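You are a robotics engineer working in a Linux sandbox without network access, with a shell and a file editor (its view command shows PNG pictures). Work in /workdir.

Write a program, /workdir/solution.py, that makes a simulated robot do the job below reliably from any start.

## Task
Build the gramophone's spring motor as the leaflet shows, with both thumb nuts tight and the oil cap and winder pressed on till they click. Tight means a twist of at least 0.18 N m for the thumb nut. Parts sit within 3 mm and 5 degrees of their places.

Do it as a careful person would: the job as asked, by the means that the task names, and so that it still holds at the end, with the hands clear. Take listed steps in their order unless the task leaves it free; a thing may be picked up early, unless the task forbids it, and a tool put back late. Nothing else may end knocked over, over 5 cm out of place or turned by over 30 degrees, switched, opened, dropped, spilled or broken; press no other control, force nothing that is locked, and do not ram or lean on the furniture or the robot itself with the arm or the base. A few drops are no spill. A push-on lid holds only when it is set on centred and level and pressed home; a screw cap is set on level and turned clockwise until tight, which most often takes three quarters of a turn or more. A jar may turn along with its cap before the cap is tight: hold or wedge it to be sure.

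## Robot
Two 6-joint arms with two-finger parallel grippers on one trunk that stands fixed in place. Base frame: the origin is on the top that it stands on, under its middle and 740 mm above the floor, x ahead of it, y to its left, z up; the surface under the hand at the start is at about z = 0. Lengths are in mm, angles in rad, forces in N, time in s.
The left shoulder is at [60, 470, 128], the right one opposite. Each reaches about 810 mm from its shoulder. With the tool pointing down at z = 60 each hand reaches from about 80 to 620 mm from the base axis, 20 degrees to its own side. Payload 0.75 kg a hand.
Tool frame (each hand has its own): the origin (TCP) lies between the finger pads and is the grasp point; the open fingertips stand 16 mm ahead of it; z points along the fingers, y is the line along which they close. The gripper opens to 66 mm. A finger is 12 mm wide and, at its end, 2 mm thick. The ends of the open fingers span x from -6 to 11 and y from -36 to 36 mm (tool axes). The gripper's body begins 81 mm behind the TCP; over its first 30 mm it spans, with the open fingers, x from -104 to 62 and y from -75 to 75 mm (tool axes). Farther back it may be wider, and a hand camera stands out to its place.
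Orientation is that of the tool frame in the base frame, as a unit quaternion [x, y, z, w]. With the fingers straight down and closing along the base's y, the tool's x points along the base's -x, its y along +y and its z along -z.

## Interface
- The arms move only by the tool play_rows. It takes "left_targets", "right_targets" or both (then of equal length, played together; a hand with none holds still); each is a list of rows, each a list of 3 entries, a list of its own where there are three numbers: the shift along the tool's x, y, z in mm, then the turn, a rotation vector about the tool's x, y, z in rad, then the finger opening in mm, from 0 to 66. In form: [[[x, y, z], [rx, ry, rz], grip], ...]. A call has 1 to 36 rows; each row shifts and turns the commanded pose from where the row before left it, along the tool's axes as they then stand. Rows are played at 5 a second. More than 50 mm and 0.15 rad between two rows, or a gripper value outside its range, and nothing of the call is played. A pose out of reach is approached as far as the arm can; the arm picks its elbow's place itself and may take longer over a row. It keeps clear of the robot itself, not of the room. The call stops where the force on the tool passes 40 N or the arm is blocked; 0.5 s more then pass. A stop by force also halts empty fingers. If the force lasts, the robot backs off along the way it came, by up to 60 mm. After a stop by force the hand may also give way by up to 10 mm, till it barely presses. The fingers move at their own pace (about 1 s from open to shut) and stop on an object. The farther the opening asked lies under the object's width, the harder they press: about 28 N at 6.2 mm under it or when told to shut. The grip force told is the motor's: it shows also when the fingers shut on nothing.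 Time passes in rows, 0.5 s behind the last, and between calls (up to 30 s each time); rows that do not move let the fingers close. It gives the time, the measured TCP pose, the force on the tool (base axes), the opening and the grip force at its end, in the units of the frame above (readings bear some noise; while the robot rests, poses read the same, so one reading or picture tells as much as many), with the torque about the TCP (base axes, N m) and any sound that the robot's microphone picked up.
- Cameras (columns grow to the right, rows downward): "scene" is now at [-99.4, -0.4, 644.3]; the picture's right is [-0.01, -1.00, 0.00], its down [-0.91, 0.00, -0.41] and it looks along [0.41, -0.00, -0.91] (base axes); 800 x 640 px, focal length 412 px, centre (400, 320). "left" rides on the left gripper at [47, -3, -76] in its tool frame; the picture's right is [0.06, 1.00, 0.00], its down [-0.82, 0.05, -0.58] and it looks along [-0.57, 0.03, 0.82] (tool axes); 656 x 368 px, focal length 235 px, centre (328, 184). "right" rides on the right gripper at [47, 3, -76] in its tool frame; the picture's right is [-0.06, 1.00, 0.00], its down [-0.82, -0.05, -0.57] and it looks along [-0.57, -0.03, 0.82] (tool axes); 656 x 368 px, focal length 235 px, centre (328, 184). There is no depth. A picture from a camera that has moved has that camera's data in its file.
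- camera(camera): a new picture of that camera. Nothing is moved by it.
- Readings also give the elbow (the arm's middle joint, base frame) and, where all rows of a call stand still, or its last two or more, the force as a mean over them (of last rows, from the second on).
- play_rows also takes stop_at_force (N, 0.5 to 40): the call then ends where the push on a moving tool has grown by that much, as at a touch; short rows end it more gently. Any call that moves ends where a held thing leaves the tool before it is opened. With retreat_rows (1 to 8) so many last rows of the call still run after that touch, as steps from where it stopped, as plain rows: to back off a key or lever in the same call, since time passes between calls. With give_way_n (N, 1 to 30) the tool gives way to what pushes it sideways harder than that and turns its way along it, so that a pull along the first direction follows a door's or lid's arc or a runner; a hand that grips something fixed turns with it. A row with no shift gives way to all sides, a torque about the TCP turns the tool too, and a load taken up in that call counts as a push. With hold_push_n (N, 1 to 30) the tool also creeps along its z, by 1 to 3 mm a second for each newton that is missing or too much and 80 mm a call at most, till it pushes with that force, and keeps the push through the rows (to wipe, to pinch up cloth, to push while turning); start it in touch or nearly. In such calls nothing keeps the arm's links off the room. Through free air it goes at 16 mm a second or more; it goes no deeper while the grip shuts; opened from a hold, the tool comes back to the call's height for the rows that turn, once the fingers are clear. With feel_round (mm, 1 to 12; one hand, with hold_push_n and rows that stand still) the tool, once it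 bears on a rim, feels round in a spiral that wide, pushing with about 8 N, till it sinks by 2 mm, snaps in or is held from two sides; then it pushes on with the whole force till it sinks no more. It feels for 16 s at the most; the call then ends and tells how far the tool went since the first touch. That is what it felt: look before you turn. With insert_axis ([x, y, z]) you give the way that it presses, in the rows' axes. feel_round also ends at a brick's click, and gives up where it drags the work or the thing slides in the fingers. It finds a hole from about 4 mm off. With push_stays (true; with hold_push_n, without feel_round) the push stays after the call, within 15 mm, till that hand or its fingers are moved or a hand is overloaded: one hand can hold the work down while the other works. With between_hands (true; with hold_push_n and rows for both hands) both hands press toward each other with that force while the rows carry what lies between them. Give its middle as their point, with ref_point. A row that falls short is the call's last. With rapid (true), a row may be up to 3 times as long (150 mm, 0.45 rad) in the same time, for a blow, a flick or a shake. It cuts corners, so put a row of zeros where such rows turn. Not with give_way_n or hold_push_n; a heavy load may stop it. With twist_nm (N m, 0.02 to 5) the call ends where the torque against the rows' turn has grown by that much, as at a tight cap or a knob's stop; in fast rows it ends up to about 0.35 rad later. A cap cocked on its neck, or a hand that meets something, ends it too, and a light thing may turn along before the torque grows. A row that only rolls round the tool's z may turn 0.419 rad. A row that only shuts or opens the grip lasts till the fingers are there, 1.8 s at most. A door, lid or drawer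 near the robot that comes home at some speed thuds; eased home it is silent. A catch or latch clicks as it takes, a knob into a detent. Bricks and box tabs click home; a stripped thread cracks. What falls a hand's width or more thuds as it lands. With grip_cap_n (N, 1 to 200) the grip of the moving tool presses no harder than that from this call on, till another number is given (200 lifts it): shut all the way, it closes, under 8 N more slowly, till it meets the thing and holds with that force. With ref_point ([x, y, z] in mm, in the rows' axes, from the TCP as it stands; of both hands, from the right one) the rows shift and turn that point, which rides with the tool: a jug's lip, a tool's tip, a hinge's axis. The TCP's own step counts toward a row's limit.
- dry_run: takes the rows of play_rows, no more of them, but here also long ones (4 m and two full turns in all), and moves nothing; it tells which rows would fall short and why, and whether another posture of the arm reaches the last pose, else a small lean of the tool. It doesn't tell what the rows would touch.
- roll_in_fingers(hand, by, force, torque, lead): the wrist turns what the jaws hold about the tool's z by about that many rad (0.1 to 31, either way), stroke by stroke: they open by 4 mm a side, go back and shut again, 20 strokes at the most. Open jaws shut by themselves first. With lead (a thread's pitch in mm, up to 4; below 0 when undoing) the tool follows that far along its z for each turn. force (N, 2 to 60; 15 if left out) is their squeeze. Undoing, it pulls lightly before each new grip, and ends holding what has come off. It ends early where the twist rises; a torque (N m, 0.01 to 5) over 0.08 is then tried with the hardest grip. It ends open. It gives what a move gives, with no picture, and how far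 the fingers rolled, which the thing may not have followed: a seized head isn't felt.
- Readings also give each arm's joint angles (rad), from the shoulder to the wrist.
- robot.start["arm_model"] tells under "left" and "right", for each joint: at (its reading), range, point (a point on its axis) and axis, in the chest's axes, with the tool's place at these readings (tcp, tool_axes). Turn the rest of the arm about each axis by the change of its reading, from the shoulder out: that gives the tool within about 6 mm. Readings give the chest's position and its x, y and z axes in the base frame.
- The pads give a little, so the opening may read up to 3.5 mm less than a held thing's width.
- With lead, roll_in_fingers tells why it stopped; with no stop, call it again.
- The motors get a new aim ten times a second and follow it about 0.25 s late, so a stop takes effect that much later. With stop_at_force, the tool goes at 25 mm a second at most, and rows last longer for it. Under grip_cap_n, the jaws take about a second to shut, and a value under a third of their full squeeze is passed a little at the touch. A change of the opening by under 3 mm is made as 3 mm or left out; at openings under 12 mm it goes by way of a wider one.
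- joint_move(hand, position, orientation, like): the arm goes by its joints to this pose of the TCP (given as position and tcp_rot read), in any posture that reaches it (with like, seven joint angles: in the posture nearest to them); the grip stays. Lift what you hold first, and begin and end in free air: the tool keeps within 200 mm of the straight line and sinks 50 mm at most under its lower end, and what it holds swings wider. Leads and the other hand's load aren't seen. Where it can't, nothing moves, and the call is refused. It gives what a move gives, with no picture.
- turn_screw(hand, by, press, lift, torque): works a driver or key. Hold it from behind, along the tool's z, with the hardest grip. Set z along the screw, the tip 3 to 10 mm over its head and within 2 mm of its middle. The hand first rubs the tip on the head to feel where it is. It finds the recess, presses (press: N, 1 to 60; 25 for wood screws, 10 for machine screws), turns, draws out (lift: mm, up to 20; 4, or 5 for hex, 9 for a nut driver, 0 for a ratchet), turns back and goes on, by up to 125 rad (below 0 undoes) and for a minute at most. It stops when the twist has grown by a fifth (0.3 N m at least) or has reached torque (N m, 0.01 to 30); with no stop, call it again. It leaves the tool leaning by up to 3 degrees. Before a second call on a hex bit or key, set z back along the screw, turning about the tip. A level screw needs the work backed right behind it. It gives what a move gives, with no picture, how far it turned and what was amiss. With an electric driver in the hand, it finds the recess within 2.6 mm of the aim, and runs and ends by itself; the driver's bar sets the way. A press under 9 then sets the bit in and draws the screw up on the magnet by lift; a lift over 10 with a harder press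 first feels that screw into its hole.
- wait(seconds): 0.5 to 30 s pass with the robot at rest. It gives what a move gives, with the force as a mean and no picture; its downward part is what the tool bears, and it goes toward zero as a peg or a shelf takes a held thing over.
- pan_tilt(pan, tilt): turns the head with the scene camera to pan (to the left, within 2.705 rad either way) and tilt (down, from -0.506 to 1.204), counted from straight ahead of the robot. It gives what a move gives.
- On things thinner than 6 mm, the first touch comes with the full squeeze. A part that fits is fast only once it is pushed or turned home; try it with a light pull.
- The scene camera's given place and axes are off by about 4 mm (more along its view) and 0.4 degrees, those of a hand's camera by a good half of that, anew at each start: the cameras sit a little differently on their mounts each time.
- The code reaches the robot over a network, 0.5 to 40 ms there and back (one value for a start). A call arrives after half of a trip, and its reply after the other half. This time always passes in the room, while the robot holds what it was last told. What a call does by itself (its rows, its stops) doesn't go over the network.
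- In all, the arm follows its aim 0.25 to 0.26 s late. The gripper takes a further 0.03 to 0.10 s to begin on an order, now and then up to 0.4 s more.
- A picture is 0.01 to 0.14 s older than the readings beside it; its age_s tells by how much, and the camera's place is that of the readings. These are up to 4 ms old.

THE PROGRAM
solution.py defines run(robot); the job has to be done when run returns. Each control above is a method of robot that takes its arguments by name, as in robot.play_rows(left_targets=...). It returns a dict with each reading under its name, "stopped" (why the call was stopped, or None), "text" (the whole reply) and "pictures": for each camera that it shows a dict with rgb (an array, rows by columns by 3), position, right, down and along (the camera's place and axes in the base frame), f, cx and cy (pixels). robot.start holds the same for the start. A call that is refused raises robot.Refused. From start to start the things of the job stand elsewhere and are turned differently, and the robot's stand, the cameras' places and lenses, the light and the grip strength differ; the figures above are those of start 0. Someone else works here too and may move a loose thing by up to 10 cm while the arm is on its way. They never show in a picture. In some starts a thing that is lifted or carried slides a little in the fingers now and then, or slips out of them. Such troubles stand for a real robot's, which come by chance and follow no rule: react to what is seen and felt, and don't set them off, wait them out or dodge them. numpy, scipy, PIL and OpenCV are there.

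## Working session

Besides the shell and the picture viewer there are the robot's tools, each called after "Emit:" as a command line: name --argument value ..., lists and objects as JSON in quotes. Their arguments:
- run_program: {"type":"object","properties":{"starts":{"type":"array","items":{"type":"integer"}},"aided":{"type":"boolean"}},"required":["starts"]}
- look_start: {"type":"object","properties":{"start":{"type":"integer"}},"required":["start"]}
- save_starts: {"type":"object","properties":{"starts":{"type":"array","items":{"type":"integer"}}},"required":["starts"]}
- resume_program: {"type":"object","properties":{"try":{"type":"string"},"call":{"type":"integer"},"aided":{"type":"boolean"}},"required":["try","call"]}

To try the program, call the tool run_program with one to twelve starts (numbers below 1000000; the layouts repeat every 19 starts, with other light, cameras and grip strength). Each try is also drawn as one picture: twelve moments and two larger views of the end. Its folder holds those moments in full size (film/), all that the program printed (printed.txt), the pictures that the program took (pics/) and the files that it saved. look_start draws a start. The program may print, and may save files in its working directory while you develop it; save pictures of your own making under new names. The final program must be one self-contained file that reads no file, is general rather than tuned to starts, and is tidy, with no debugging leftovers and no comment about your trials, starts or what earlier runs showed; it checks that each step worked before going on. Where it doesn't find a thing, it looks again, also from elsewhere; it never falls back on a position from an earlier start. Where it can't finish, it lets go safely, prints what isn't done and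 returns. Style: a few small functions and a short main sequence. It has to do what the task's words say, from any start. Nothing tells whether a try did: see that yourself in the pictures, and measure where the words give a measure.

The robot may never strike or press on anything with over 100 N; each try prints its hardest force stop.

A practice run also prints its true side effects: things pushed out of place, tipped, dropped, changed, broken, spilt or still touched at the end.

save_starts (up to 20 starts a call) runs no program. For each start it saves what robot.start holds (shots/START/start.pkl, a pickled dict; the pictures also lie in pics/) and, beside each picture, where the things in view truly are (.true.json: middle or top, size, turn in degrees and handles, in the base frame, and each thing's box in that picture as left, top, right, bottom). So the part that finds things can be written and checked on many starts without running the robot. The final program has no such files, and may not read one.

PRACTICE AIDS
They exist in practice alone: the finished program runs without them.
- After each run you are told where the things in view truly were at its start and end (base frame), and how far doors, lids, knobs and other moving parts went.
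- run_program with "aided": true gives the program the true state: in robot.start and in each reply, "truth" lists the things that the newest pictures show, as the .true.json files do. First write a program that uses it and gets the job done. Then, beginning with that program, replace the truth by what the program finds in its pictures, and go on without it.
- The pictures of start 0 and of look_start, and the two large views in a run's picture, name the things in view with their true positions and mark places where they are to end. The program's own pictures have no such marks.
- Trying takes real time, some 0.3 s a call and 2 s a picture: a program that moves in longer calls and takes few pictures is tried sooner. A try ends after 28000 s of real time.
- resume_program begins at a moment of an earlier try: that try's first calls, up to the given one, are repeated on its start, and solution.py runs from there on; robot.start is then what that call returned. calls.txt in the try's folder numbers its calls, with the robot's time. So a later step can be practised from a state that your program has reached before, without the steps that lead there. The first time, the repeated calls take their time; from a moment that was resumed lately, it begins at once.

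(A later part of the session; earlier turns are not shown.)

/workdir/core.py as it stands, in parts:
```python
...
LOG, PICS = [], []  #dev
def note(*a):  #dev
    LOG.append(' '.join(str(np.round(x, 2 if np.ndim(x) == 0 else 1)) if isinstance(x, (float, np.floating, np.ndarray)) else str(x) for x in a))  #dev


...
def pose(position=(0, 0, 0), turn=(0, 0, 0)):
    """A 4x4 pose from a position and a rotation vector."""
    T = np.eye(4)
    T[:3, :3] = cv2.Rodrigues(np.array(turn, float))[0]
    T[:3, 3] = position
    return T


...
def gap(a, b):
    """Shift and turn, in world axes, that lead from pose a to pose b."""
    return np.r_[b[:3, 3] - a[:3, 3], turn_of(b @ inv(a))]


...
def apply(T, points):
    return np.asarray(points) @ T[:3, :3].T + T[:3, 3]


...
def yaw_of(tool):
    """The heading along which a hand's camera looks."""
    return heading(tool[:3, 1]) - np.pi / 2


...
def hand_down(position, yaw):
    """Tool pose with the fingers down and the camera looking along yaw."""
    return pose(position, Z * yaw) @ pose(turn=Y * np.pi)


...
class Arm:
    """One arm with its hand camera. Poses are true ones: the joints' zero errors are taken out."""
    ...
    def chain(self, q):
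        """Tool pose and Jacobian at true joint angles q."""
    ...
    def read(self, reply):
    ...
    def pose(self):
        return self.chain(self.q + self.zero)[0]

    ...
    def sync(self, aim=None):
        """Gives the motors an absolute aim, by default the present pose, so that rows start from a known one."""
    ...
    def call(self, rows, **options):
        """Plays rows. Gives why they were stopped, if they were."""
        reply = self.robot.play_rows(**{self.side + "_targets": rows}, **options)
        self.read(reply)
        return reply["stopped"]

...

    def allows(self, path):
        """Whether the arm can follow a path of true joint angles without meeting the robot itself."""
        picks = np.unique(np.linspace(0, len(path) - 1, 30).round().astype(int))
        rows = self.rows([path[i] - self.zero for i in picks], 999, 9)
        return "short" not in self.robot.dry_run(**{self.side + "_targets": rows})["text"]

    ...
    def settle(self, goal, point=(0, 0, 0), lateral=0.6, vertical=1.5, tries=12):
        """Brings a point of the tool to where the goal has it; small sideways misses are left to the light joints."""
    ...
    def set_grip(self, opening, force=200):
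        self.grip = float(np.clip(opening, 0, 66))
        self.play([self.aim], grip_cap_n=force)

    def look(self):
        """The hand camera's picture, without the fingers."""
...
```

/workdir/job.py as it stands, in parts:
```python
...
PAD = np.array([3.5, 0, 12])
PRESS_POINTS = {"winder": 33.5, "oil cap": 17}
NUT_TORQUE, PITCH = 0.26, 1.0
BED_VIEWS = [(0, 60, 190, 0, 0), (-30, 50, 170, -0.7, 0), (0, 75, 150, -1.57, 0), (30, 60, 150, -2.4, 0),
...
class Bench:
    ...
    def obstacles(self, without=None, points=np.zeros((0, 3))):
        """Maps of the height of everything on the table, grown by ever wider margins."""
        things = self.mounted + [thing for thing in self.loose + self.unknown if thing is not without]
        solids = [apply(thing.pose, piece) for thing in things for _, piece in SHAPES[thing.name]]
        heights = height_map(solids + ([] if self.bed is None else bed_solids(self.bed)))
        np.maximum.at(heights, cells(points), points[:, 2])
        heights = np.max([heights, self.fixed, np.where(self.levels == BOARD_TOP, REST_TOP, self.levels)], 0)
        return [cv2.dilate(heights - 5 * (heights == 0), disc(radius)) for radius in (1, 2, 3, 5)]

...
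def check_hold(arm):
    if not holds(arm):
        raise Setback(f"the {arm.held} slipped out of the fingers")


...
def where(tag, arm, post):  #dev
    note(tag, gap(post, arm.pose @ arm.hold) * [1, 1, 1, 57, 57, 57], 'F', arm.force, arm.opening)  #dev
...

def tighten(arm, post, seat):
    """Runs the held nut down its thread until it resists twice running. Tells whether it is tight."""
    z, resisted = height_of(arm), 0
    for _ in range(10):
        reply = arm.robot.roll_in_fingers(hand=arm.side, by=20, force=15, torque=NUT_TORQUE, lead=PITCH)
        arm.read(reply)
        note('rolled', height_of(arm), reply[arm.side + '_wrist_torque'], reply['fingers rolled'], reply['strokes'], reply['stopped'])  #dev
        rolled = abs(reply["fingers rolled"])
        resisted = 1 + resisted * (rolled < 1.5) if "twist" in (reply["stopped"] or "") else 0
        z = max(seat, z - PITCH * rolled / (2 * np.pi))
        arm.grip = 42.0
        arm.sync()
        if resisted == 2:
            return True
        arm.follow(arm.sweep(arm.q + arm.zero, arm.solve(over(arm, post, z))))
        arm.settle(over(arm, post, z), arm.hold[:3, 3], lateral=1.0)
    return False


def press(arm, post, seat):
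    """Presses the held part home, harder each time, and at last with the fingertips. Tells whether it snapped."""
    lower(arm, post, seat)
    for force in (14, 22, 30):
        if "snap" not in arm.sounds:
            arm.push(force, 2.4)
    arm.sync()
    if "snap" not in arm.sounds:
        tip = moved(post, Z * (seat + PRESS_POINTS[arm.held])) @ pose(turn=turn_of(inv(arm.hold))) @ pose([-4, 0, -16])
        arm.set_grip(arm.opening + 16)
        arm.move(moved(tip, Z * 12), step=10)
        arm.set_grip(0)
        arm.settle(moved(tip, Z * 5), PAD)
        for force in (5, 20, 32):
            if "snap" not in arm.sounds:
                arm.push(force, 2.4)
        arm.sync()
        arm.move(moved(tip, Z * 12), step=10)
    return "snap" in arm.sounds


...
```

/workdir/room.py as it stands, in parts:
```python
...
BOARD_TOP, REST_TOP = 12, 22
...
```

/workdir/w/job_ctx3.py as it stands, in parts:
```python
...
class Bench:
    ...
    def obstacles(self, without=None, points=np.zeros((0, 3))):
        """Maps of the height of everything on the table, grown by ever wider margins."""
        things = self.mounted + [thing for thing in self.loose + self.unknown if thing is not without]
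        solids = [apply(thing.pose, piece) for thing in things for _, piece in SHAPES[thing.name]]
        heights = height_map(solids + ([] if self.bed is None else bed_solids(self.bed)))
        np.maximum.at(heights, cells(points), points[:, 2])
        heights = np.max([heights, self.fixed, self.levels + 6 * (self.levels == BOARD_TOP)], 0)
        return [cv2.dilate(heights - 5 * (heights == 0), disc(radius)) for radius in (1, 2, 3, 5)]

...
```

```bash
cd /workdir; cat parts.py calib.py
```

```text
from core import *

# ---------------------------------------------------------------- the parts
# A shape is a list of convex pieces, each a material and a cloud of points.

def ring(radius, z):
    return circle([0, 0, z], radius, 0)[:, :3]


def drum(material, radius, bottom, top, top_radius=None):
    return material, np.vstack([ring(radius, bottom), ring(top_radius or radius, top)])


def block(material, half_x, half_y, bottom, top):
    return material, np.vstack([corners(-half_x, half_x, -half_y, half_y, z) for z in (bottom, top)])


def face(material, radius, z):
    return material, ring(radius, z)


def bore(height, radius=3.4):
    return [face("hole", radius, -0.01), face("hole", radius, height + 0.02)]


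def placed(piece, position, turn=(0, 0, 0)):
    return piece[0], apply(pose(position, turn), piece[1])


def ball(position, radius):
    return "steel", position + radius * np.vstack([ring(np.cos(a), np.sin(a)) for a in np.linspace(-1.3, 1.3, 7)])


POSTS = np.array([[0, 90.5, 90], [0, 45.3, 85], [0, 9, 68], [0, -23.3, 95], [0, -53.5, 79], [0, -90.5, 90]])

SHAPES = {
    "fibre wheel": [drum("mirror", 5.5, 0, 5), drum("red", 22, 5, 11), drum("mirror", 5.5, 11, 25),
                    drum("mirror", 8.6, 25, 38), face("steel", 8.4, 38.01), *bore(38, 3.1)],
    "spring barrel": [drum("dark", 23.7, 0, 19), drum("brass", 27, 19, 25), *bore(25, 3.1)],
    "ratchet": [drum("dark", 10.5, 0, 15), face("dark", 10.4, 15.01), *bore(15, 3.1)],
    "brass wheel": [drum("mirror", 6, 0, 17), drum("mirror", 8.6, 17, 27), drum("brass", 22, 27, 32),
                    drum("brass", 7.5, 32, 40.5), *bore(40.5)],
    "governor": [drum("mirror", 6.7, 0, 13), drum("mirror", 4.8, 13, 31), drum("brass", 8.5, 31, 40.5), *bore(40.5),
                 *[ball([11.5 * np.cos(a), 11.5 * np.sin(a), 22], 4.5) for a in np.radians([90, 210, 330])]],
    "pillar": [drum("mirror", 9, 0, 42), face("steel", 8.8, 42.01), *bore(42)],
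    "rubber cushion": [drum("red", 10, 0, 9), *bore(9)],
    "thumb nut": [drum("brass", 13, 0, 13), *bore(13, 3.1)],
    "turntable hub": [drum("mirror", 15, 0, 9), drum("steel", 15, 9, 11.5, 7.5), drum("mirror", 7.5, 11.5, 17, 6.5), *bore(17)],
    "oil cap": [drum("cream", 8, 0, 14), drum("white", 8, 14, 17, 5.5), face("hole", 3.1, -0.01)],
    "winder": [drum("brass", 9, 0, 18), face("hole", 3.2, -0.01), block("brass", 13, 2.2, 18.3, 33.5),
               *[placed(drum("brass", 10.2, -2.2, 2.2), [x, 0, 28.8], X * np.pi / 2) for x in (-13.2, 13.2)]],
    "motor bridge": [block("green", 105, 14, 0, 9), *[placed(face("hole", 3.7, 9.02), [y, 0, 0]) for y in POSTS[:, 1]]],
    "motor bed": [block("dark", 55, 115, 8, PLATE_TOP), ("brass", LABEL)],
}
CLOUDS = {name: np.vstack([points for _, points in shape]) for name, shape in SHAPES.items()}
HEIGHTS = {name: points[:, 2].max() for name, points in CLOUDS.items()}
SMALL_PARTS = [name for name, points in CLOUDS.items() if np.ptp(points) < 100]
Thing = namedtuple("Thing", "name pose score")

# How each part may lie when it doesn't stand: the tilt of its axis in degrees.
TILTS = {"governor": [90], "brass wheel": [61], "winder": [108], "pillar": [90]}


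# The headings to try for standing parts that aren't round.
UPRIGHT_YAWS = {"governor": (0, 0.7, 1.4), "winder": np.arange(0, 3, 0.52), "motor bed": (-0.3, 0, 0.3)}


def upright(T):
    return T[2, 2] > 0.95


def middle(name, T):
    return apply(T, Z * HEIGHTS[name] / 2)


def resting(name, spot, tilt, yaw):
    """The pose of a part that rests on the table or a ledge with its middle over a spot."""
    T = pose(turn=Z * yaw) @ pose(turn=X * np.radians(tilt))
    T[:3, 3] = spot - np.r_[middle(name, T)[:2], apply(T, CLOUDS[name])[:, 2].min() if tilt else 0]
    return T


# ---------------------------------------------------------------- finding parts

# How telling each material is, and the ranges of its log brightness, redness and blueness against the table top.
MATERIALS = {
    "table": (0, [[-0.5, -0.05, -0.1], [0.2, 0.05, 0.06]]),
    "wood": (0, [[-0.9, 0.09, -0.45], [0.12, 0.32, -0.08]]),
    "plate": (0, [[-9, -0.6, -0.35], [-0.5, 0.3, 9]]),
    "brass": (1, [[-2.2, -0.02, -9], [0.6, 0.28, -0.38]], [[0.05, -0.02, -9], [0.9, 0.14, -0.12]]),
    "red": (1, [[-9, 0.35, -9], [0, 9, 9]]),
    "green": (1, [[-9, -9, -9], [0, -0.25, 9]]),
    "dark": (1, [[-9, -0.4, -0.2], [-0.9, 0.2, 9]]),
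    "hole": (0.7, [[-9, -9, -9], [-1.1, 9, 9]]),
    "steel": (1, [[-1.7, -0.3, 0.08], [9, 0.15, 9]]),
    "mirror": (0.5, [[-1.8, -0.2, -0.5], [-0.33, 0.5, 9]], [[-1.8, -0.2, 0.1], [9, 0.1, 9]]),
    "paper": (1, [[-0.7, -0.2, 0.03], [9, 0.05, 9]]),
    "white": (1, [[0.13, -0.08, -0.02], [9, 0.04, 0.11]]),
    "cream": (0.5, [[-0.5, -0.1, 0.03], [0.4, 0.04, 0.13]]),
}


def ground(view, pixels, z=0):
    """Where the rays of pixels meet the level z."""
    rays = np.concatenate([(pixels - view.centre) / view.f, np.ones_like(pixels[..., :1])], -1) @ view.camera[:3, :3].T
    return view.camera[:3, 3] + rays * (z - view.camera[2, 3]) / np.minimum(rays[..., 2:], -1e-3)


def edge_field(layers):
    """Cosine and sine of twice the edges' angle, and the edges' strength."""
    gx, gy = (np.array([cv2.Sobel(layer, -1, *d, scale=1 / 8) for layer in layers]) for d in ((1, 0), (0, 1)))
    power = (gx ** 2 + gy ** 2).sum(0) + 1e-9
    return (gx ** 2 - gy ** 2).sum(0) / power, (2 * gx * gy).sum(0) / power, np.sqrt(power)


def likeness(tones, material):
    insides = [np.minimum(tones - low, high - tones) for low, high in np.float32(MATERIALS[material][1:])]
    return np.max([np.clip(inside / np.float32([0.25, 0.05, 0.07]) + 0.5, 0, 1).prod(-1) for inside in insides], 0)


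def pixel_grid(view):
    return np.indices(view.free.shape)[::-1].transpose(1, 2, 0).astype(float)


def tones_of(view):
    """Log brightness, redness and blueness of each pixel against the table top around it."""
    tones = np.log(view.smooth + 8) @ np.float32([[1 / 3, 1, 0], [1 / 3, -1, -1], [1 / 3, 0, 1]])
    spots = ground(view, pixel_grid(view))
    samples = tones[(view.free > 0) & (abs(spots[..., 0] - 170) < 230) & (abs(spots[..., 1]) < 600)][::13]
    if len(samples) > 100:
        table = np.median(samples[samples[:, 0] >= np.median(samples[:, 0])], 0)
        for _ in range(5):
            table = np.average(samples, 0, 1e-9 + np.exp(-0.5 * (((samples - table) / [0.2, 0.05, 0.08]) ** 2).sum(1)))
        tones = tones - np.float32(table)
    tones = tones @ np.float32([[1, 0.1, -0.27], [0, 1, 0], [0, 0, 1]])
    plain = likeness(tones, "table") * view.free
    return tones - cv2.blur(tones * plain[..., None], (61, 61)) / (cv2.blur(plain, (61, 61))[..., None] + 0.05)


def evidence(view):
    """For each pixel: how much it looks like each material, how unlike the table, and the edge through it."""
    tones = tones_of(view)
    maps = {material: likeness(tones, material) * view.free for material in MATERIALS}
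    cosine, sine, strength = edge_field(np.log(view.smooth + 8).transpose(2, 0, 1))
    weight = strength / (strength + 0.08) * view.free
    unshadowed = tones - np.clip(tones, np.float32([-0.7, 0, -0.04]), np.float32([0.1, 0.03, 0]))
    odd = np.minimum(norm(unshadowed / np.float32([0.4, 0.22, 0.13]), axis=-1), 1) * view.free
    return dict(maps, cosine=cosine * weight, sine=sine * weight, odd=odd)


def draw(view, shape, T, margin, fine=3):
    """How much of each pixel of a window every piece covers, and the window's corner."""
    pixels = [view.pixels(apply(T, points)) for _, points in shape]
    corner = np.floor(np.vstack(pixels).min(0)).astype(int) - margin
    size = np.minimum(np.ceil(np.vstack(pixels).max(0)).astype(int) + margin + 1 - corner, 700)
    level = apply(inv(T), view.camera[:3, 3])[2]
    labels = np.zeros(size[::-1] * fine, np.uint8)
    for i in np.argsort([-abs(points[:, 2].mean() - level) for _, points in shape]):
        hull = cv2.convexHull(np.int32(((pixels[i] - corner + 0.5) * fine - 0.5) * 8))
        cv2.fillConvexPoly(labels, hull, int(i) + 1, shift=3)
    return [cv2.resize(np.float32(labels == i), size, interpolation=cv2.INTER_AREA) for i in range(len(shape) + 1)], corner


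def window(image, corner, size):
    return cv2.warpAffine(image, np.float32([[1, 0, -corner[0]], [0, 1, -corner[1]]]), tuple(size), flags=cv2.INTER_NEAREST)


def templates(view, name, T, scale):
    """What a part at pose T adds to each map of evidence, and the corner of the window for it."""
    band = int(np.ceil(1 + 2.5 * scale))
    layers, corner = draw(view, SHAPES[name], T, band + 1)
    edged = layers[:-3] if name == "winder" else layers  # the three pieces of its wings are one seamless plate
    cosine, sine, strength = edge_field([cv2.GaussianBlur(layer, (0, 0), 0.7) for layer in edged])
    out, total = {}, 1e-9
    for material in {m for m, _ in SHAPES[name]}:
        inside = sum(layer for layer, (m, _) in zip(layers[1:], SHAPES[name]) if m == material)
        around = cv2.dilate(inside, cv2.getStructuringElement(cv2.MORPH_ELLIPSE, (2 * band + 1,) * 2)) - inside
        weight = MATERIALS[material][0] * inside.sum() ** 0.4
        out[material] = weight * (inside / (inside.sum() + 1e-6) - around / (around.sum() + 1e-6))
        total += weight
    out = {material: 0.5 * template / total for material, template in out.items()}
    strength *= 0.7 / strength.sum()
    return dict(out, cosine=cosine * strength, sine=sine * strength), corner


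def match(view, name, T, reach):
    """Shifts a part level, by up to reach mm, to where it best explains the picture. Gives its score and pose."""
    if view.maps is None:
        view.maps = evidence(view)
    centre = middle(name, T)
    depth = apply(inv(view.camera), centre)[2]
    if depth < 40 or norm(view.pixels(centre) - view.centre) > 500:
        return 0.0, T
    expected, corner = templates(view, name, T, view.f / depth)
    r = int(np.ceil(reach * view.f / depth))
    scores = sum(cv2.matchTemplate(window(view.maps[key], corner - r, np.array(template.shape[::-1]) + 2 * r),
                                   np.float32(template), cv2.TM_CCORR) for key, template in expected.items())
    _, score, _, peak = cv2.minMaxLoc(cv2.resize(scores, None, fx=5, fy=5, interpolation=cv2.INTER_CUBIC))
    return score, moved(T, ground(view, view.pixels(centre) + (np.array(peak) - 2) / 5 - r, centre[2]) - centre)


def turned(name, T, angle):
    centre = pose(middle(name, T))
    return centre @ pose(turn=Z * angle) @ inv(centre) @ T


def best(matches):
    return max(matches, key=lambda m: m[0])


def refine(view, name, T):
    """A finer match that also turns the part about the upright, where that makes a difference."""
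    score, T = match(view, name, T, 3)
    if name in UPRIGHT_YAWS or name == "motor bridge" or not upright(T):
        for angle in 0.2 / 2 ** (np.arange(4) if name in SMALL_PARTS else np.arange(1, 7)):
            score, T = best([(score, T)] + [match(view, name, turned(name, T, a), 2) for a in (angle, -angle)])
    return score, T


def refine_widely(view, name, T):
    """As refine, but a lying winder, whose three lobes look much alike, is tried all three ways round."""
    turns = (0, 2.09, -2.09) if name == "winder" and not upright(T) else (0,)
    return best(refine(view, name, match(view, name, turned(name, T, a), 6)[1] if a else T) for a in turns)


def bridge_outline(eye):
    return np.vstack([line(a, b, 0, 4.0) for a, b in sides(corners(-105, 105, -14, 14, 9))]
                     + [circle([y, 0, 9], 3.7, 0) for y in POSTS[:, 1]])


def relocate(view, name, T, reach):
    """The score and pose of a part that a close picture shows within reach of pose T."""
    if name != "motor bridge":
        return refine(view, name, match(view, name, T, reach)[1])
    start = slide(view, T, bridge_outline, 2 * reach)
    T, _, found = fit(view, T, bridge_outline, [reach, reach, 2, 0.005, 0.02, 0.05], start=start)
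    return 2 * found - 1.2, T


def locate(view, name, pixel, reach, level=0, tilt=0, yaws=None):
    """The best score and pose that a part gets near a pixel, resting on a level with a given tilt."""
    rise = Z * middle(name, resting(name, np.zeros(3), tilt, 0))[2]
    spot = ground(view, pixel, level + rise[2]) - rise
    yaws = yaws or (np.arange(0, 6.2, 0.52) if tilt else UPRIGHT_YAWS.get(name, [0]))
    return best(match(view, name, resting(name, spot, tilt, yaw), reach) for yaw in yaws)


def silhouette(view, points):
    return cv2.convexHull(np.int32(np.clip(view.pixels(points), -3000, 3000).round()))


def find_bed(view):
    """The score and pose of the motor bed, sought widely before the robot."""
    T = locate(view, "motor bed", view.pixels(200 * X), 200)[1]
    return refine(view, "motor bed", match(view, "motor bed", T, 15)[1])
from core import *

# ---------------------------------------------------------------- calibration

def sight_bed(view, bed, reach):
    """The bed as one picture shows it: its pose before the camera, and how well that is known."""
    spread = np.array([30, 30, 15, 0.08, 0.08, 0.1]) * max(reach, 6) / 40
    yaws = (0, -0.06, 0.06) if reach > 20 else (0,)
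    starts = [slide(view, moved(bed, turn=Z * yaw), bed_outline, reach) for yaw in yaws] if reach else [bed]
    reaches = (12, 8, 6, 4, 3, 2, 2) if reach else (4, 3, 2, 2)
    T, information, found = max((fit(view, bed, bed_outline, spread, reaches, s) for s in starts), key=lambda f: f[2])
    noise = np.diag([0.3, 0.3, 0.3, 0.002, 0.002, 0.002]) ** 2
    weight = np.linalg.cholesky(inv(inv(information + 1e-6 * np.eye(6)) + noise)).T
    return inv(view.camera) @ T, weight * (found > 0.55)


class Calibration:
    """Solves for the bed's place, the joints' zero errors and the hand cameras' mounts from pictures of the bed."""

    SPREAD = np.r_[4, 4, 0.01, np.tile([0.015, 0.015, 0.015, 0.04, 0.04, 0.05, 0.6, 0.6, 0.8, 0.004, 0.004, 0.004], 2)]

    def __init__(self, arms, bed):
        self.arms, self.guess, self.bed = arms, bed, bed
        self.mounts = [arm.mount for arm in arms]
        self.shots, self.sights, self.x = [], [], np.zeros(len(self.SPREAD))

    def unpack(self, x):
        x = x * self.SPREAD
        errors = zip(self.arms, self.mounts, x[3:].reshape(2, -1))
        return moved(self.guess, [x[0], x[1], 0], Z * x[2]), {arm: (e[:6], mount @ twist(e[6:])) for arm, mount, e in errors}

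    def misses(self, x):
        bed, errors = self.unpack(x)
        return np.concatenate([x] + [weight @ twist_of(inv(arm.chain(q + errors[arm][0])[0] @ errors[arm][1] @ seen) @ bed)
                                     for (arm, q, _), (seen, weight) in zip(self.shots, self.sights)])

    def solve(self, rounds):
        self.x = minimise(self.misses, self.x, rounds)
        self.bed, errors = self.unpack(self.x)
        for arm in self.arms:
            arm.zero, arm.mount = errors[arm]

    def count(self, arm):
        """How many of an arm's pictures showed the bed."""
        return sum(weight.any() for (other, _, _), (_, weight) in zip(self.shots, self.sights) if other is arm)

    def add(self, arm):
        view = arm.look()
        self.sights.append(sight_bed(view, self.bed, 40 if self.count(arm) < 2 else 15))
        self.shots.append((arm, arm.q, view))
        self.solve(2)

    def polish(self):
        for arm, q, view in self.shots:
            view.camera = arm.chain(q + arm.zero)[0] @ arm.mount
        self.sights = [sight_bed(view, self.bed, 0) for _, _, view in self.shots]
        self.solve(3)
```

```bash
cd /workdir; cat room.py; cat pv.py; ls runs | tail -30
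```

```text
from parts import *

# ---------------------------------------------------------------- the table top

CELL = 3.0
GRID = np.stack(np.meshgrid(np.arange(-150, 760, CELL), np.arange(-660, 660, CELL), [0], indexing="ij"), -1)[:, :, 0]
TABLE = (abs(GRID[..., 0] - 250) < 300) & (abs(GRID[..., 1]) < 520)
BOARD_TOP, REST_TOP = 12, 22


def cells(points):
    """The indices of the points' cells in a map of the table."""
    at = np.clip(np.int32((points[..., :2] - GRID[0, 0, :2]) / CELL + 0.5), 0, np.array(GRID.shape[:2]) - 1)
    return at[..., 0], at[..., 1]


def disc(radius):
    return cv2.getStructuringElement(cv2.MORPH_ELLIPSE, (2 * int(radius) + 1,) * 2)


def outline_on_grid(points):
    return cv2.convexHull(np.stack(cells(points)[::-1], -1))


def footprint(points):
    return cv2.fillConvexPoly(np.zeros(GRID.shape[:2], np.uint8), outline_on_grid(points), 1) > 0


def from_above(view, image, z=0):
    return view.sample(np.float32(image), view.pixels(GRID + Z * z))


def patches(mask, least_area):
    """The patches of a map once its gaps are closed and its thin streaks gone, the largest first."""
    mask = cv2.morphologyEx(cv2.morphologyEx(np.uint8(mask), cv2.MORPH_CLOSE, disc(2)), cv2.MORPH_OPEN, disc(2))
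    _, labels, stats, _ = cv2.connectedComponentsWithStats(mask)
    areas = stats[1:, cv2.CC_STAT_AREA] * CELL ** 2
    return [labels == i + 1 for i in np.argsort(-areas) if areas[i] > least_area]


def robot_feet(arms):
    pole = np.vstack([ring(33, 0), ring(33, 120), ring(30, 300) - 90 * X])
    return [drum("dark", 48, 0, 50)[1], pole] + [
        drum("dark", radius, 0, top)[1] + arm.shoulder * [1, 1, 0] for arm in arms for radius, top in ((106, 22), (70, 120))]


def height_map(solids):
    heights = np.zeros(GRID.shape[:2], np.float32)
    for solid in sorted(solids, key=lambda points: points[:, 2].max()):
        cv2.fillConvexPoly(heights, outline_on_grid(solid), float(solid[:, 2].max()))
    return heights


def find_leaflet(view):
    """The score and pose of the leaflet's bottom edge: a long straight line with paper behind it and none before."""
    paper = view.maps["paper"] + view.maps["steel"] - view.maps["dark"]
    found = []
    for yaw in np.arange(-0.35, 0.36, 0.015):
        points = apply(pose(turn=Z * yaw), GRID[GRID[:, 0, 0] > 280])
        strips = cv2.blur(view.sample(np.clip(paper, 0, 2), view.pixels(points)), (int(420 / CELL), 1))
        rise = cv2.filter2D(strips, -1, np.r_[[-1 / 14] * 7, [1 / 14] * 7], borderType=cv2.BORDER_REPLICATE)
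        _, score, _, (column, row) = cv2.minMaxLoc(rise[:90])
        found.append((score, pose(points[row, column], Z * yaw)))
    return best(found)


def fixtures(feet, leaflet):
    """Heights of the robot's own feet and of the leaflet, which leans back."""
    behind, aside, _ = np.moveaxis(apply(inv(leaflet), GRID) + 6 * X, -1, 0)
    return np.maximum(np.minimum(height_map(feet), 120), np.float32(np.clip(2.1 * behind, 0, 270) * (abs(aside) < 220)))


def ledges(view, fixed, bed):
    """The level at which a part would stand on each cell: on the table, on wood or on the bed."""
    wood, green = (from_above(view, view.maps[material], BOARD_TOP) > 0.4 for material in ("wood", "green"))
    levels = np.zeros(GRID.shape[:2], np.float32)
    plate = footprint(apply(bed, CLOUDS["motor bed"]))
    for patch in patches((wood | green) & TABLE & (fixed == 0) & ~plate, 3000):
        if (patch & wood).sum() * CELL ** 2 > 1200:
            levels[footprint(cv2.boxPoints(cv2.minAreaRect(np.float32(GRID[patch][:, :2]))))] = BOARD_TOP
    levels[plate] = PLATE_TOP
    return levels


def bed_solids(bed):
    return [apply(bed, LABEL)] + [apply(bed, drum("mirror", 3, PLATE_TOP - top, 0)[1] + [x, y, top]) for x, y, top in POSTS]


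def find_bridge(view, fixed, levels):
    """The bridge, from the long green patch that it makes."""
    found = []
    for patch in patches((from_above(view, view.maps["green"], 27) > 0.4) & TABLE & (fixed == 0), 2500)[:2]:
        centre = GRID[patch].mean(0) + 27 * Z
        yaw = heading(np.linalg.svd(GRID[patch] - centre + 27 * Z, full_matrices=False)[2][0])
        level = {0: 0, BOARD_TOP: REST_TOP}.get(np.median(levels[patch]), PLATE_TOP)
        for turn in (yaw, yaw + np.pi):
            T = locate(view, "motor bridge", view.pixels(centre), 25, level, yaws=[turn])[1]
            found.append(refine(view, "motor bridge", T))
    return [Thing("motor bridge", T, score) for score, T in sorted(found, key=lambda f: -f[0])[:1]]


def identify(view, pixel, reach, levels, names, doubt=0.1):
    """Each of the named parts as it would best explain the picture near a pixel, the best first."""
    def rated(name, score, T):
        level = apply(T, CLOUDS[name])[:, 2].min()
        oddities = [abs(levels[cells(middle(name, T))] - level) > 2, level > BOARD_TOP + 2, upright(T) == (name == "winder")]
        return Thing(name, T, score - doubt * sum(oddities))

    things = []
    for level in np.unique(levels[cells(ground(view, pixel, 15) + ring(25, 0))]):
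        for name in names:
            for tilt in [0] + TILTS.get(name, []):
                things.append(rated(name, *locate(view, name, pixel, reach, level, tilt)))
    things.sort(key=lambda thing: -thing.score)
    things[:4] = [rated(thing.name, *refine_widely(view, thing.name, thing.pose)) for thing in things[:4]]
    return sorted(things, key=lambda thing: -thing.score)


def sightings(view, fixed, levels, solids, names):
    """Every spot that stands out from the table, and isn't one of the known solids, with what it could be."""
    spots, scale = ground(view, pixel_grid(view)), view.f / view.camera[2, 3]
    open_table = (TABLE & (cv2.dilate(fixed, disc(1)) == 0))[cells(spots)]
    open_table &= norm(spots - view.camera[:3, 3], axis=-1) < 2.2 * view.camera[2, 3]
    level = cv2.dilate(levels, disc(4))[cells(ground(view, pixel_grid(view), 10))]
    plain = (level == BOARD_TOP) * view.maps["wood"] + (level == PLATE_TOP) * view.maps["plate"]
    odd = np.float32(view.maps["odd"] * (1 - plain) * open_table)

    def rule_out(image, points):
        hull = silhouette(view, points)
        cv2.polylines(cv2.fillConvexPoly(image, hull, 0), [hull], True, 0, int(12 * scale) + 1)

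    for solid in solids:
        rule_out(odd, solid)
    odd = cv2.morphologyEx(odd, cv2.MORPH_OPEN, disc(0.5 + 3.5 * scale))
    odd = (cv2.GaussianBlur(odd, (0, 0), 3 * scale) + 0.2 * cv2.GaussianBlur(odd, (0, 0), 12 * scale)) * (odd > 0.15)
    found = []
    for _ in range(80):
        _, peak, _, pixel = cv2.minMaxLoc(odd)
        if peak < 0.24:
            break
        cv2.circle(odd, pixel, int(15 * scale), 0, -1)
        found.append(identify(view, np.array(pixel, float), 18, levels, names))
        if found[-1][0].score > 0.45:
            rule_out(odd, apply(found[-1][0].pose, CLOUDS[found[-1][0].name]))
    return sorted(found, key=lambda ranked: -ranked[0].score)


def distance(a, b):
    return norm((middle(a.name, a.pose) - middle(b.name, b.pose))[:2])


def share_out(found, names):
    """Gives each named part the spot that suits it best. Of two sightings of one spot, the earlier counts."""
    spots = []
    for ranked in found:
        if all(distance(ranked[0], kept[0]) > 6 + min(abs(CLOUDS[kept[0].name][:, 0]).max(), 16) for kept in spots):
            spots.append(ranked)
    choices = [[next(thing for thing in ranked if thing.name == name) for name in names] for ranked in spots]
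    gains = [[thing.score - 0.5 * (ranked[0].score - thing.score) for thing in row] for ranked, row in zip(spots, choices)]
    gains = np.maximum(np.reshape(gains, (len(spots), len(names))) - 0.12, 0)
    given = {i: choices[i][j] for i, j in zip(*linear_sum_assignment(-gains)) if gains[i, j] > 0}
    return list(given.values()), [ranked[0] for i, ranked in enumerate(spots) if i not in given and ranked[0].score > 0.35]
# usage: pv.py run cols idx... ; list if no idx
import sys;from show import *
P=pickle.load(open(f'runs/{sys.argv[1]}/log.pkl','rb'))['pics']
if len(sys.argv)<3:
    print(' '.join(f"{i}:{p['tag'][2:22]}|" for i,p in enumerate(P) if i>13))
else:
    full=sys.argv[2][0]=='f'
    tile([crop(P[int(i)]['rgb'],i+P[int(i)]['tag'][:40],*(((0,0,656,368),.75) if full else ())) for i in sys.argv[3:]],int(sys.argv[2].lstrip('f')))
005_start16
006_start17
006_start3
007_start0
007_start1
007_start10
007_start2
007_start4
007_start6
008_start0
008_start1
008_start10
009_start10
010_start0
011_start0
012_start0
013_start0
013_start8
015_start0
015_start8
016_start0
016_start8
017_start0
018_start0
019_start1
019_start12
019_start13
019_start2
019_start3
019_start9
```

```bash
cd /workdir; ls runs/019_start12 runs/019_start2; sed -n '/===== thumb nut/,$p' runs/019_start12/log.txt | cut -c1-260 | head -60; echo; sed -n '/===== thumb nut/,$p' runs/017_start0/log.txt | cut -c1-260 | head -50
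```

```text
runs/019_start12:
calls.txt
film
film.png
log.pkl
log.txt
pics
printed.txt
solution.py
state0_119.pkl
state10_549.pkl
state1_153.pkl
state2_187.pkl
state3_235.pkl
state4_270.pkl
state5_309.pkl
state6_407.pkl
state7_440.pkl
state8_475.pkl
state9_515.pkl

runs/019_start2:
calls.txt
film
film.png
log.pkl
log.txt
pics
printed.txt
solution.py
state0_119.pkl
state10_563.pkl
state11_674.pkl
state1_149.pkl
state2_183.pkl
state3_218.pkl
state4_249.pkl
state5_284.pkl
state6_345.pkl
state7_386.pkl
state8_456.pkl
state9_523.pkl
===== thumb nut 0 549
survey 32 [('turntable hub', [127.0, -161.0, 9.0], 0, 214), ('oil cap', [182.0, -140.0, 9.0], 0, 67)] [('oil cap', array([ 183., -141.]))]
reach thumb nut left [314.2 158.1  -0. ] yaw -45.0 lean 0.0 room 4
   #67
inspect thumb nut [-1.9 -0.5  0.   0.   0.   0. ] ['thumb n-0:0.90', 'winder0:0.33', 'turntab-0:0.28', 'winder~14:0.27']
   #68
sight 0.88 [0.2 0.  0. ]
   push 3 [313.  155.7  16. ] [0.3 0.6 9.3] 
table at 0.19
   #69
sight 0.84 [ 0.1 -0.4  0. ]
closed 25.0 32.8 26 [ 1.2 -0.8 17.7]
   #70
in hand 0.65 [-0.9 -0.   0.  -0.   0.   0. ] ([0.0, -2.0, -0.0], 0)
bed 0.93 [-0.  -0.3  0. ] -0.14
near [ 0.1  0.1 93.1 -0.4 -0.1 -0. ] F [ 0.8 -2.   0.4] 25.0
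sunk [ 0.5  0.8 83.9  0.9  0.2 -0.2] F [-1.6  1.9  6.3] 24.8
rolled 80.85 [-0.12, -0.07, -0.02] 5.41 6 None
rolled 82.37 [0.17, 0.03, -0.02] 11.71 6 None
rolled 78.26 [0.14, 0.11, 0.08] 5.71 6 the arm has no room for the strokes
rolled 73.0 [0.09, 0.07, 0.0] 8.57 5 None
rolled 67.82 [0.17, 0.03, -0.02] 8.85 5 None
rolled 81.46 [-0.01, -0.05, -0.05] 4.4 5 None
rolled 83.49 [-0.05, -0.09, -0.05] 1.4 2 the grip shut on nothing
SETBACK stopped in row 1 (left hand): the force on the tool passed its limit at 40 N (the readings are from after the stop); the commanded pose is now the measured one
survey 30 [('thumb nut', [198.0, 142.0, 84.0], 0, 135)] []
reach thumb nut right [297.  -61.3  -0. ] yaw 30.0 lean 0.0 room 4
   #71
inspect thumb nut [-0.5 -0.1  0.   0.   0.   0. ] ['thumb n-0:0.89', 'winder0:0.30', 'oil cap0:0.27', 'winder~14:0.27']
   #72
sight 0.87 [ 0. -0.  0.]
   push 3 [297.3 -61.4  16.8] [-0.1 -2.2  3.4] 
table at 1.03
   #73
sight 0.81 [-0.3 -0.2  0. ]
closed 24.6 33.0 26 [ 2.   0.1 17.8]
set aside thumb nut [315.   0.   0.]
   down [313.5  -1.3   0.4] [-2.2 -5.4 11.2]
survey 26 [('turntable hub', [127.0, -161.0, 9.0], 0, 214), ('thumb nut', [198.0, 142.0, 84.0], 0, 135), ('oil cap', [182.0, -140.0, 9.0], 0, 67)] [('oil cap', array([ 183., -141.]))]
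reach thumb nut left [313.9  -0.8  -0. ] yaw -60.0 lean 0.0 room 4
   #74
inspect thumb nut [-0.6 -0.4  0.   0.   0.   0. ] ['thumb n-0:0.90', 'winder0:0.32', 'winder~14:0.29', 'oil cap0:0.28']
   #75
sight 0.04 [ 9.8 -4.5  0. ]
SETBACK the thumb nut isn't where it was seen
survey 31 [('turntable hub', [127.0, -161.0, 9.0], 0, 214), ('thumb nut', [198.0, 142.0, 84.0], 0, 136), ('oil cap', [182.0, -140.0, 9.0], 0, 67)] [('oil cap', array([ 183., -141.]))]
reach thumb nut right [386.5 -55.4  -0. ] yaw -225.0 lean 0.0 room 4
   #76
inspect thumb nut [-1.4 -0.4  0.   0.   0.   0. ] ['thumb n-0:0.93', 'turntab-0:0.32', 'winder~14:0.30', 'winder0:0.29']
   #77
sight 0.92 [-0.5  0.   0. ]
   push 3 [384.6 -55.3  17.1] [-0.2 -0.2  4.8] 
table at 1.37
   #78
sight 0.82 [ 0.5 -0.7  0. ]
closed 25.2 33.4 26 [ 1.8 -0.5 17.9]
set aside thumb nut [315.   0.   0.]
   down [315.8  -0.3   1.2] [-0.7 -0.4 14.3]
survey 30 [('thumb nut', [198.0, 142.0, 84.0], 0, 136)] []
reach thumb nut left [316.2  -1.   -0. ] yaw -105.0 lean 0.0 room 4

===== thumb nut 0 449
survey 18 [] []
reach thumb nut right [393.1 -26.4   0. ] yaw -210.0 lean 0.0 room 4
inspect thumb nut [-1.4  0.1 -0.   0.   0.   0. ] ['thumb n-0:0.88', 'turntab-0:0.30', 'winder0:0.29', 'winder~14:0.26']
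sight 0.86 [ 0.2 -0.4  0. ]
table at -0.12 [-1.7 -1.5  2.7] None
sight 0.86 [-0.6 -0.1  0. ]
closed 25.3 28.2 26 [ 1.4  0.1 17.9]
set aside thumb nut [315.   0.   0.] 0
   down [314.9  -0.6  -1.8] [-0.8 -1.1 11.1]
survey 18 [] []
reach thumb nut left [315.7  -1.6  -0. ] yaw -60.0 lean 0.0 room 4
inspect thumb nut [-0.1  0.4  0.   0.   0.   0. ] ['thumb n-0:0.91', 'turntab-0:0.31', 'winder0:0.31', 'oil cap0:0.28']
sight 0.87 [0. 0. 0.]
table at 1.31 [ 1.8 -3.2  3.1] None
sight 0.84 [-0.4  0.6  0. ]
closed 25.3 28.2 26 [ 2.2  0.  18.8]
in hand 0.6 [-1.9  0.1  0.  -0.  -0.  -0. ] ([-2.0, 1.0, -1.0], 1)
near [-0.4  0.4 -0.1 -0.  -0.1] z 94.02 F [ 0.7 -0.8  3.2] 25.3
sunk [-0.2  1.8  1.2  0.4 -0. ] z 84.66 F [-2.1  5.3  8.5] 25.3
rolled [   1.5   -1.2    0.7    2.5 -126.2] z 82.61 F [-1.4  1.9 -0.1] 40.4 ('fingers rolled', 8.151) ('strokes', 9)
rolled [   1.9   -1.7    0.8    2.3 -124.1] z 81.95 F [0.2 0.  0.4] 39.9 ('fingers rolled', 15.708) ('strokes', 6)
rolled [ -0.8   1.7   2.7   2.2 -47.4] z 82.97 F [ 0.1 -0.6 -0.4] 65.4 ('stopped', 'the twist at the wrist rose to the torque asked for') ('fingers rolled', 15.132) ('strokes', 7)
===== thumb nut 5 523
survey 19 [] []
reach thumb nut right [ 132.3 -351.7   -0. ] yaw 75.0 lean 14.32 room 4
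inspect thumb nut [-0.6  0.9  0.   0.   0.   0. ] ['thumb n-0:0.95', 'oil cap0:0.29', 'turntab-0:0.27', 'winder~14:0.25']
sight 0.97 [-0.2 -0.   0. ]
table at 1.48 [0.4 1.3 2.3] None
sight 0.84 [-0.3 -0.   0. ]
closed 25.2 28.0 26 [ 0.7 -0.4 17.3]
set aside thumb nut [315.   0.   0.] -1.57
   down [315.5  -0.9   1.6] [-1.6 -5.5 12.4]
survey 20 [] []
reach thumb nut right [315.7  -1.6  -0. ] yaw 60.0 lean 0.0 room 4
inspect thumb nut [-0.6  0.3  0.   0.   0.   0. ] ['thumb n-0:0.86', 'winder0:0.29', 'oil cap0:0.28', 'winder~14:0.25']
sight 0.84 [-0.2 -0.   0. ]
table at 0.15 [2.6 3.9 4.7] None
sight 0.78 [-0.  0.  0.]
closed 25.2 28.0 26 [ 1.8  0.8 18.5]
in hand 0.52 [-0.1 -0.5  0.  -0.  -0.   0. ] ([0.0, 3.0, 1.0], 0)
near [ 0.   0.1  0.1 -0.1 -0.1] z 93.37 F [0.  4.1 0.5] 25.1
sunk [ 0.9 -0.6 -0.7  0.1 -0.2] z 86.96 F [-2.5 -3.2  7.2] 25.1
felt [ 0.1  0.1 -0.6  0.9  0.6] z 81.41 F [-2.3 -0.1  9. ] 24.6 ('the right tool went since the first touch', [0.1, 0.0, -2.5])
rolled [  -0.2   -1.3   -1.4   -0.3 -174.4] z 78.4 F [ 0.5  2.1 -0.2] 65.5 ('fingers rolled', 15.533) ('strokes', 6)
rolled [  -1.1    1.8   -1.7    0.  -106.8] z 75.49 F [ 1.2  1.9 -0.4] 66.0 ('fingers rolled', 11.432) ('strokes', 6)
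rolled [ 0.2 -1.4 -1.2  0.8  9.7] z 74.54 F [-0.1  1.3 -0.8] 39.6 ('stopped', 'the twist at the wrist rose to the torque asked for') ('fingers rolled', 10.559) ('strokes', 6)
===== winder 1 597
survey 17 [] []
reach winder right [ 155.  -167.8   14.4] yaw -193.31 lean 0.81 room 4
```

```bash
cd /workdir; tail -5 runs/019_start12/calls.txt | cut -c1-300; python3 -c "
import pickle
d=pickle.load(open('shots/0/start.pkl','rb'))
import numpy as np
for s in ('left','right'):
    m=d['arm_model'][s]; print(s, np.round(m['range'],2).tolist(), m['at'])
print(d.keys())
"
```

```text
1047 1777.6 s play_rows
1048 1777.6 s dry_run
1049 1781.8 s play_rows
1050 1782.5 s joint_move
1051 1783.3 s play_rows
left [[-3.05, 3.05], [-1.82, 1.22], [0.0, 0.0], [0.03, 3.11], [-3.05, 3.05], [-1.83, 2.2], [-3.05, 3.05]] [0.906, 0.27908, 0.0, 1.23255, 0.00052, 1.64637, 0.90216]
right [[-3.05, 3.05], [-1.82, 1.22], [0.0, 0.0], [0.03, 3.11], [-3.05, 3.05], [-1.83, 2.2], [-3.05, 3.05]] [1.05697, 0.30159, 0.0, 1.05174, 0.0007, 1.80397, 1.05208]
dict_keys(['stopped', 'text', 't', 'left_position', 'left_tcp_rot', 'left_contact_force', 'left_wrist_torque', 'left_opening', 'left_finger_force', 'left_joint angles', 'left_elbow', 'right_position', 'right_tcp_rot', 'right_contact_force', 'right_wrist_torque', 'right_opening', 'right_finger_force', 'right_joint angles', 'right_elbow', 'chest position', 'chest axes', 'head pan, tilt', 'pictures', 'arm_model'])
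```

```bash
cd /workdir; python3 - <<'E'
import re
s=open('job.py').read()
s=s.replace("np.where(self.levels == BOARD_TOP, REST_TOP, self.levels)], 0)","self.levels + 6 * (self.levels == BOARD_TOP)], 0)")
a=s.index("def tighten(");b=s.index("def press(")
s=s[:a]+'''def regrip(arm, post, z, force):
    """Opens the fingers, winds the wrist back, and takes the nut again with the wrist's axis on the post."""
    arm.set_grip(arm.width + 9)
    arm.roll(arm.sign * arm.q[5] - STROKE / 2) if False else arm.roll(arm.sign * arm.q[5] - STROKE / 2)
    arm.settle(hand_down(apply(post, Z * (z + 4 + PAD[2])), yaw_of(arm.pose)), PAD * Z, lateral=0.8, vertical=2)
    arm.set_grip(0, force)
    check_hold(arm)


def tighten(arm, post, seat):
    def tell(tag): note(tag, gap(post, arm.pose @ pose(PAD * Z))[:3], 'q5', arm.q[5], 'F', arm.force, arm.reply[arm.side + '_wrist_torque'], arm.opening, arm.reply[arm.side + '_finger_force'], str(arm.reply['stopped'])[:60], arm.reply['t'])
    for n in range(12):
        regrip(arm, post, max(seat + 3, seat + 5 - n), 12); tell('gripped')
        stopped = arm.roll(STROKE, twist_nm=0.08); tell('rolled')
        if stopped:
            break
    v = arm.look(); note([(t['centre'], t['tilt']) for t in PICS[-1]['truth'] or [] if t['name'] == 'thumb nut'])
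    regrip(arm, post, seat + 3, 200); tell('gripped')
    for n in range(30):
        arm.roll(0.08); tell('slow')
        if abs(arm.reply[arm.side + '_wrist_torque'][2]) > LIMIT[0]: break
    LIMIT[0] = 9
    v = arm.look(); note([(t['centre'], t['tilt']) for t in PICS[-1]['truth'] or [] if t['name'] == 'thumb nut'])
    return True
LIMIT = [0.28]


'''+s[b:]
s=s.replace("NUT_TORQUE, PITCH = 0.26, 1.0","NUT_TORQUE, STROKE = 0.26, 5.6")
s=s.replace("    arm.roll(arm.sign * arm.q[5] - STROKE / 2) if False else arm.roll(arm.sign * arm.q[5] - STROKE / 2)","    arm.roll(arm.sign * arm.aim[5] - STROKE / 2)")
open('job.py','w').write(s)
s=open('core.py').read()
s=s.replace('''    def allows(self, path):''','''    def roll(self, angle, step=0.41, **options):
        """Rolls the hand alone, clockwise as seen along its fingers. Gives why it was stopped, if it was."""
        count = int(abs(angle) / step) + 1
        stopped = self.call([[[0, 0, 0], [0, 0, angle / count], self.grip]] * count, **options)
        self.aim = self.aim - np.eye(6)[5] * self.sign * angle
        if stopped:
            self.sync(np.r_[self.aim[:5], self.q[5]])
        return stopped

    def allows(self, path):''')
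open('core.py','w').write(s)
E
python3 - <<'E'
import sys; sys.path.insert(0,'/workdir')
import os; os.chdir('/workdir')
from job import *
import pickle
class R: start=pickle.load(open('shots/0/start.pkl','rb'))
for s in ('left','right'):
    a=Arm(R,s); T,J=a.chain(a.q); print(s, (T[:3,:3].T@J[3:,5]).round(3), J[:3,5].round(2), a.shoulder)
E
grep -n "settle(hand_down" job.py
```

```text
left [-0.001  0.    -1.   ] [-0.01  0.1   0.  ] [ 60.  469.9 127.9]
right [ 0.001 -0.     1.   ] [ 0.07 -0.08  0.  ] [  60.  -470.1  127.9]
547:    arm.settle(hand_down(apply(post, Z * (z + 4 + PAD[2])), yaw_of(arm.pose)), PAD * Z, lateral=0.8, vertical=2)
```

```bash
cd /workdir; echo runs/019_start12/state10_549.pkl > resume.txt
```

```text
(no output)
```

Emit:
resume_program --try "019_start12" --call 549 --aided true

```text
start 12: the program ran to its end; ended at 1165 s after 435 calls; force stops 0; side effects: none; picture: runs/020_start12/film.png
truly, at the start (base frame, mm): fibre wheel middle [484.0, 301.0, 19.0], turned 157.0 degrees; spring barrel middle [93.0, 254.0, 13.0], turned -56.0 degrees; brass wheel middle [9.0, 250.0, 20.0], turned -20.0 degrees; ratchet middle [155.0, 329.0, 8.0], turned -138.0 degrees; governor middle [198.0, 428.0, 20.0], turned 38.0 degrees; motor bridge middle [287.0, -231.0, 27.0], turned -92.0 degrees; pillar middle [153.0, -301.0, 21.0], turned 100.0 degrees; rubber cushion middle [422.0, -291.0, 5.0], turned 156.0 degrees; pillar middle [81.0, -5.0, 21.0], turned -23.0 degrees; rubber cushion middle [390.0, 48.0, 5.0], turned 51.0 degrees; turntable hub middle [127.0, -161.0, 9.0], turned -4.0 degrees; thumb nut middle [313.0, 155.0, 7.0], turned 7.0 degrees; thumb nut middle [296.0, -63.0, 7.0], turned 76.0 degrees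; oil cap middle [182.0, -140.0, 9.0], turned -54.0 degrees; winder middle [54.0, -247.0, 9.0], turned 123.0 degrees; wheel board middle [280.0, 295.0, 13.0], turned -90.0 degrees
truly, at the end (base frame, mm): fibre wheel middle [199.0, 27.0, 37.0], turned 7.0 degrees; spring barrel middle [200.0, 94.0, 31.0], turned -72.0 degrees; brass wheel middle [199.0, 59.0, 38.0], turned -6.0 degrees; governor middle [200.0, 0.0, 38.0], turned -24.0 degrees; motor bridge middle [198.0, 50.0, 64.0], turned -91.0 degrees; pillar middle [198.0, -41.0, 39.0], turned 128.0 degrees; rubber cushion middle [198.0, -40.0, 73.0], turned -29.0 degrees; pillar middle [200.0, 140.0, 39.0], turned -68.0 degrees; turntable hub middle [198.0, 27.0, 77.0], turned 11.0 degrees; thumb nut middle [200.0, 140.0, 84.0], turned -60.0 degrees; thumb nut middle [198.0, -40.0, 84.0], turned 73.0 degrees; oil cap middle [198.0, -3.0, 78.0], turned -37.0 degrees; winder middle [199.0, 95.0, 89.0], turned 90.0 degrees; wheel board middle [280.0, 295.0, 13.0], turned -90.0 degrees; bridge rest middle [287.0, -231.0, 11.0], turned -92.0 degrees; mug middle [570.0, -480.0, 48.0], turned -78.0 degrees
SETBACK winder the fingers didn't get the winder
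```

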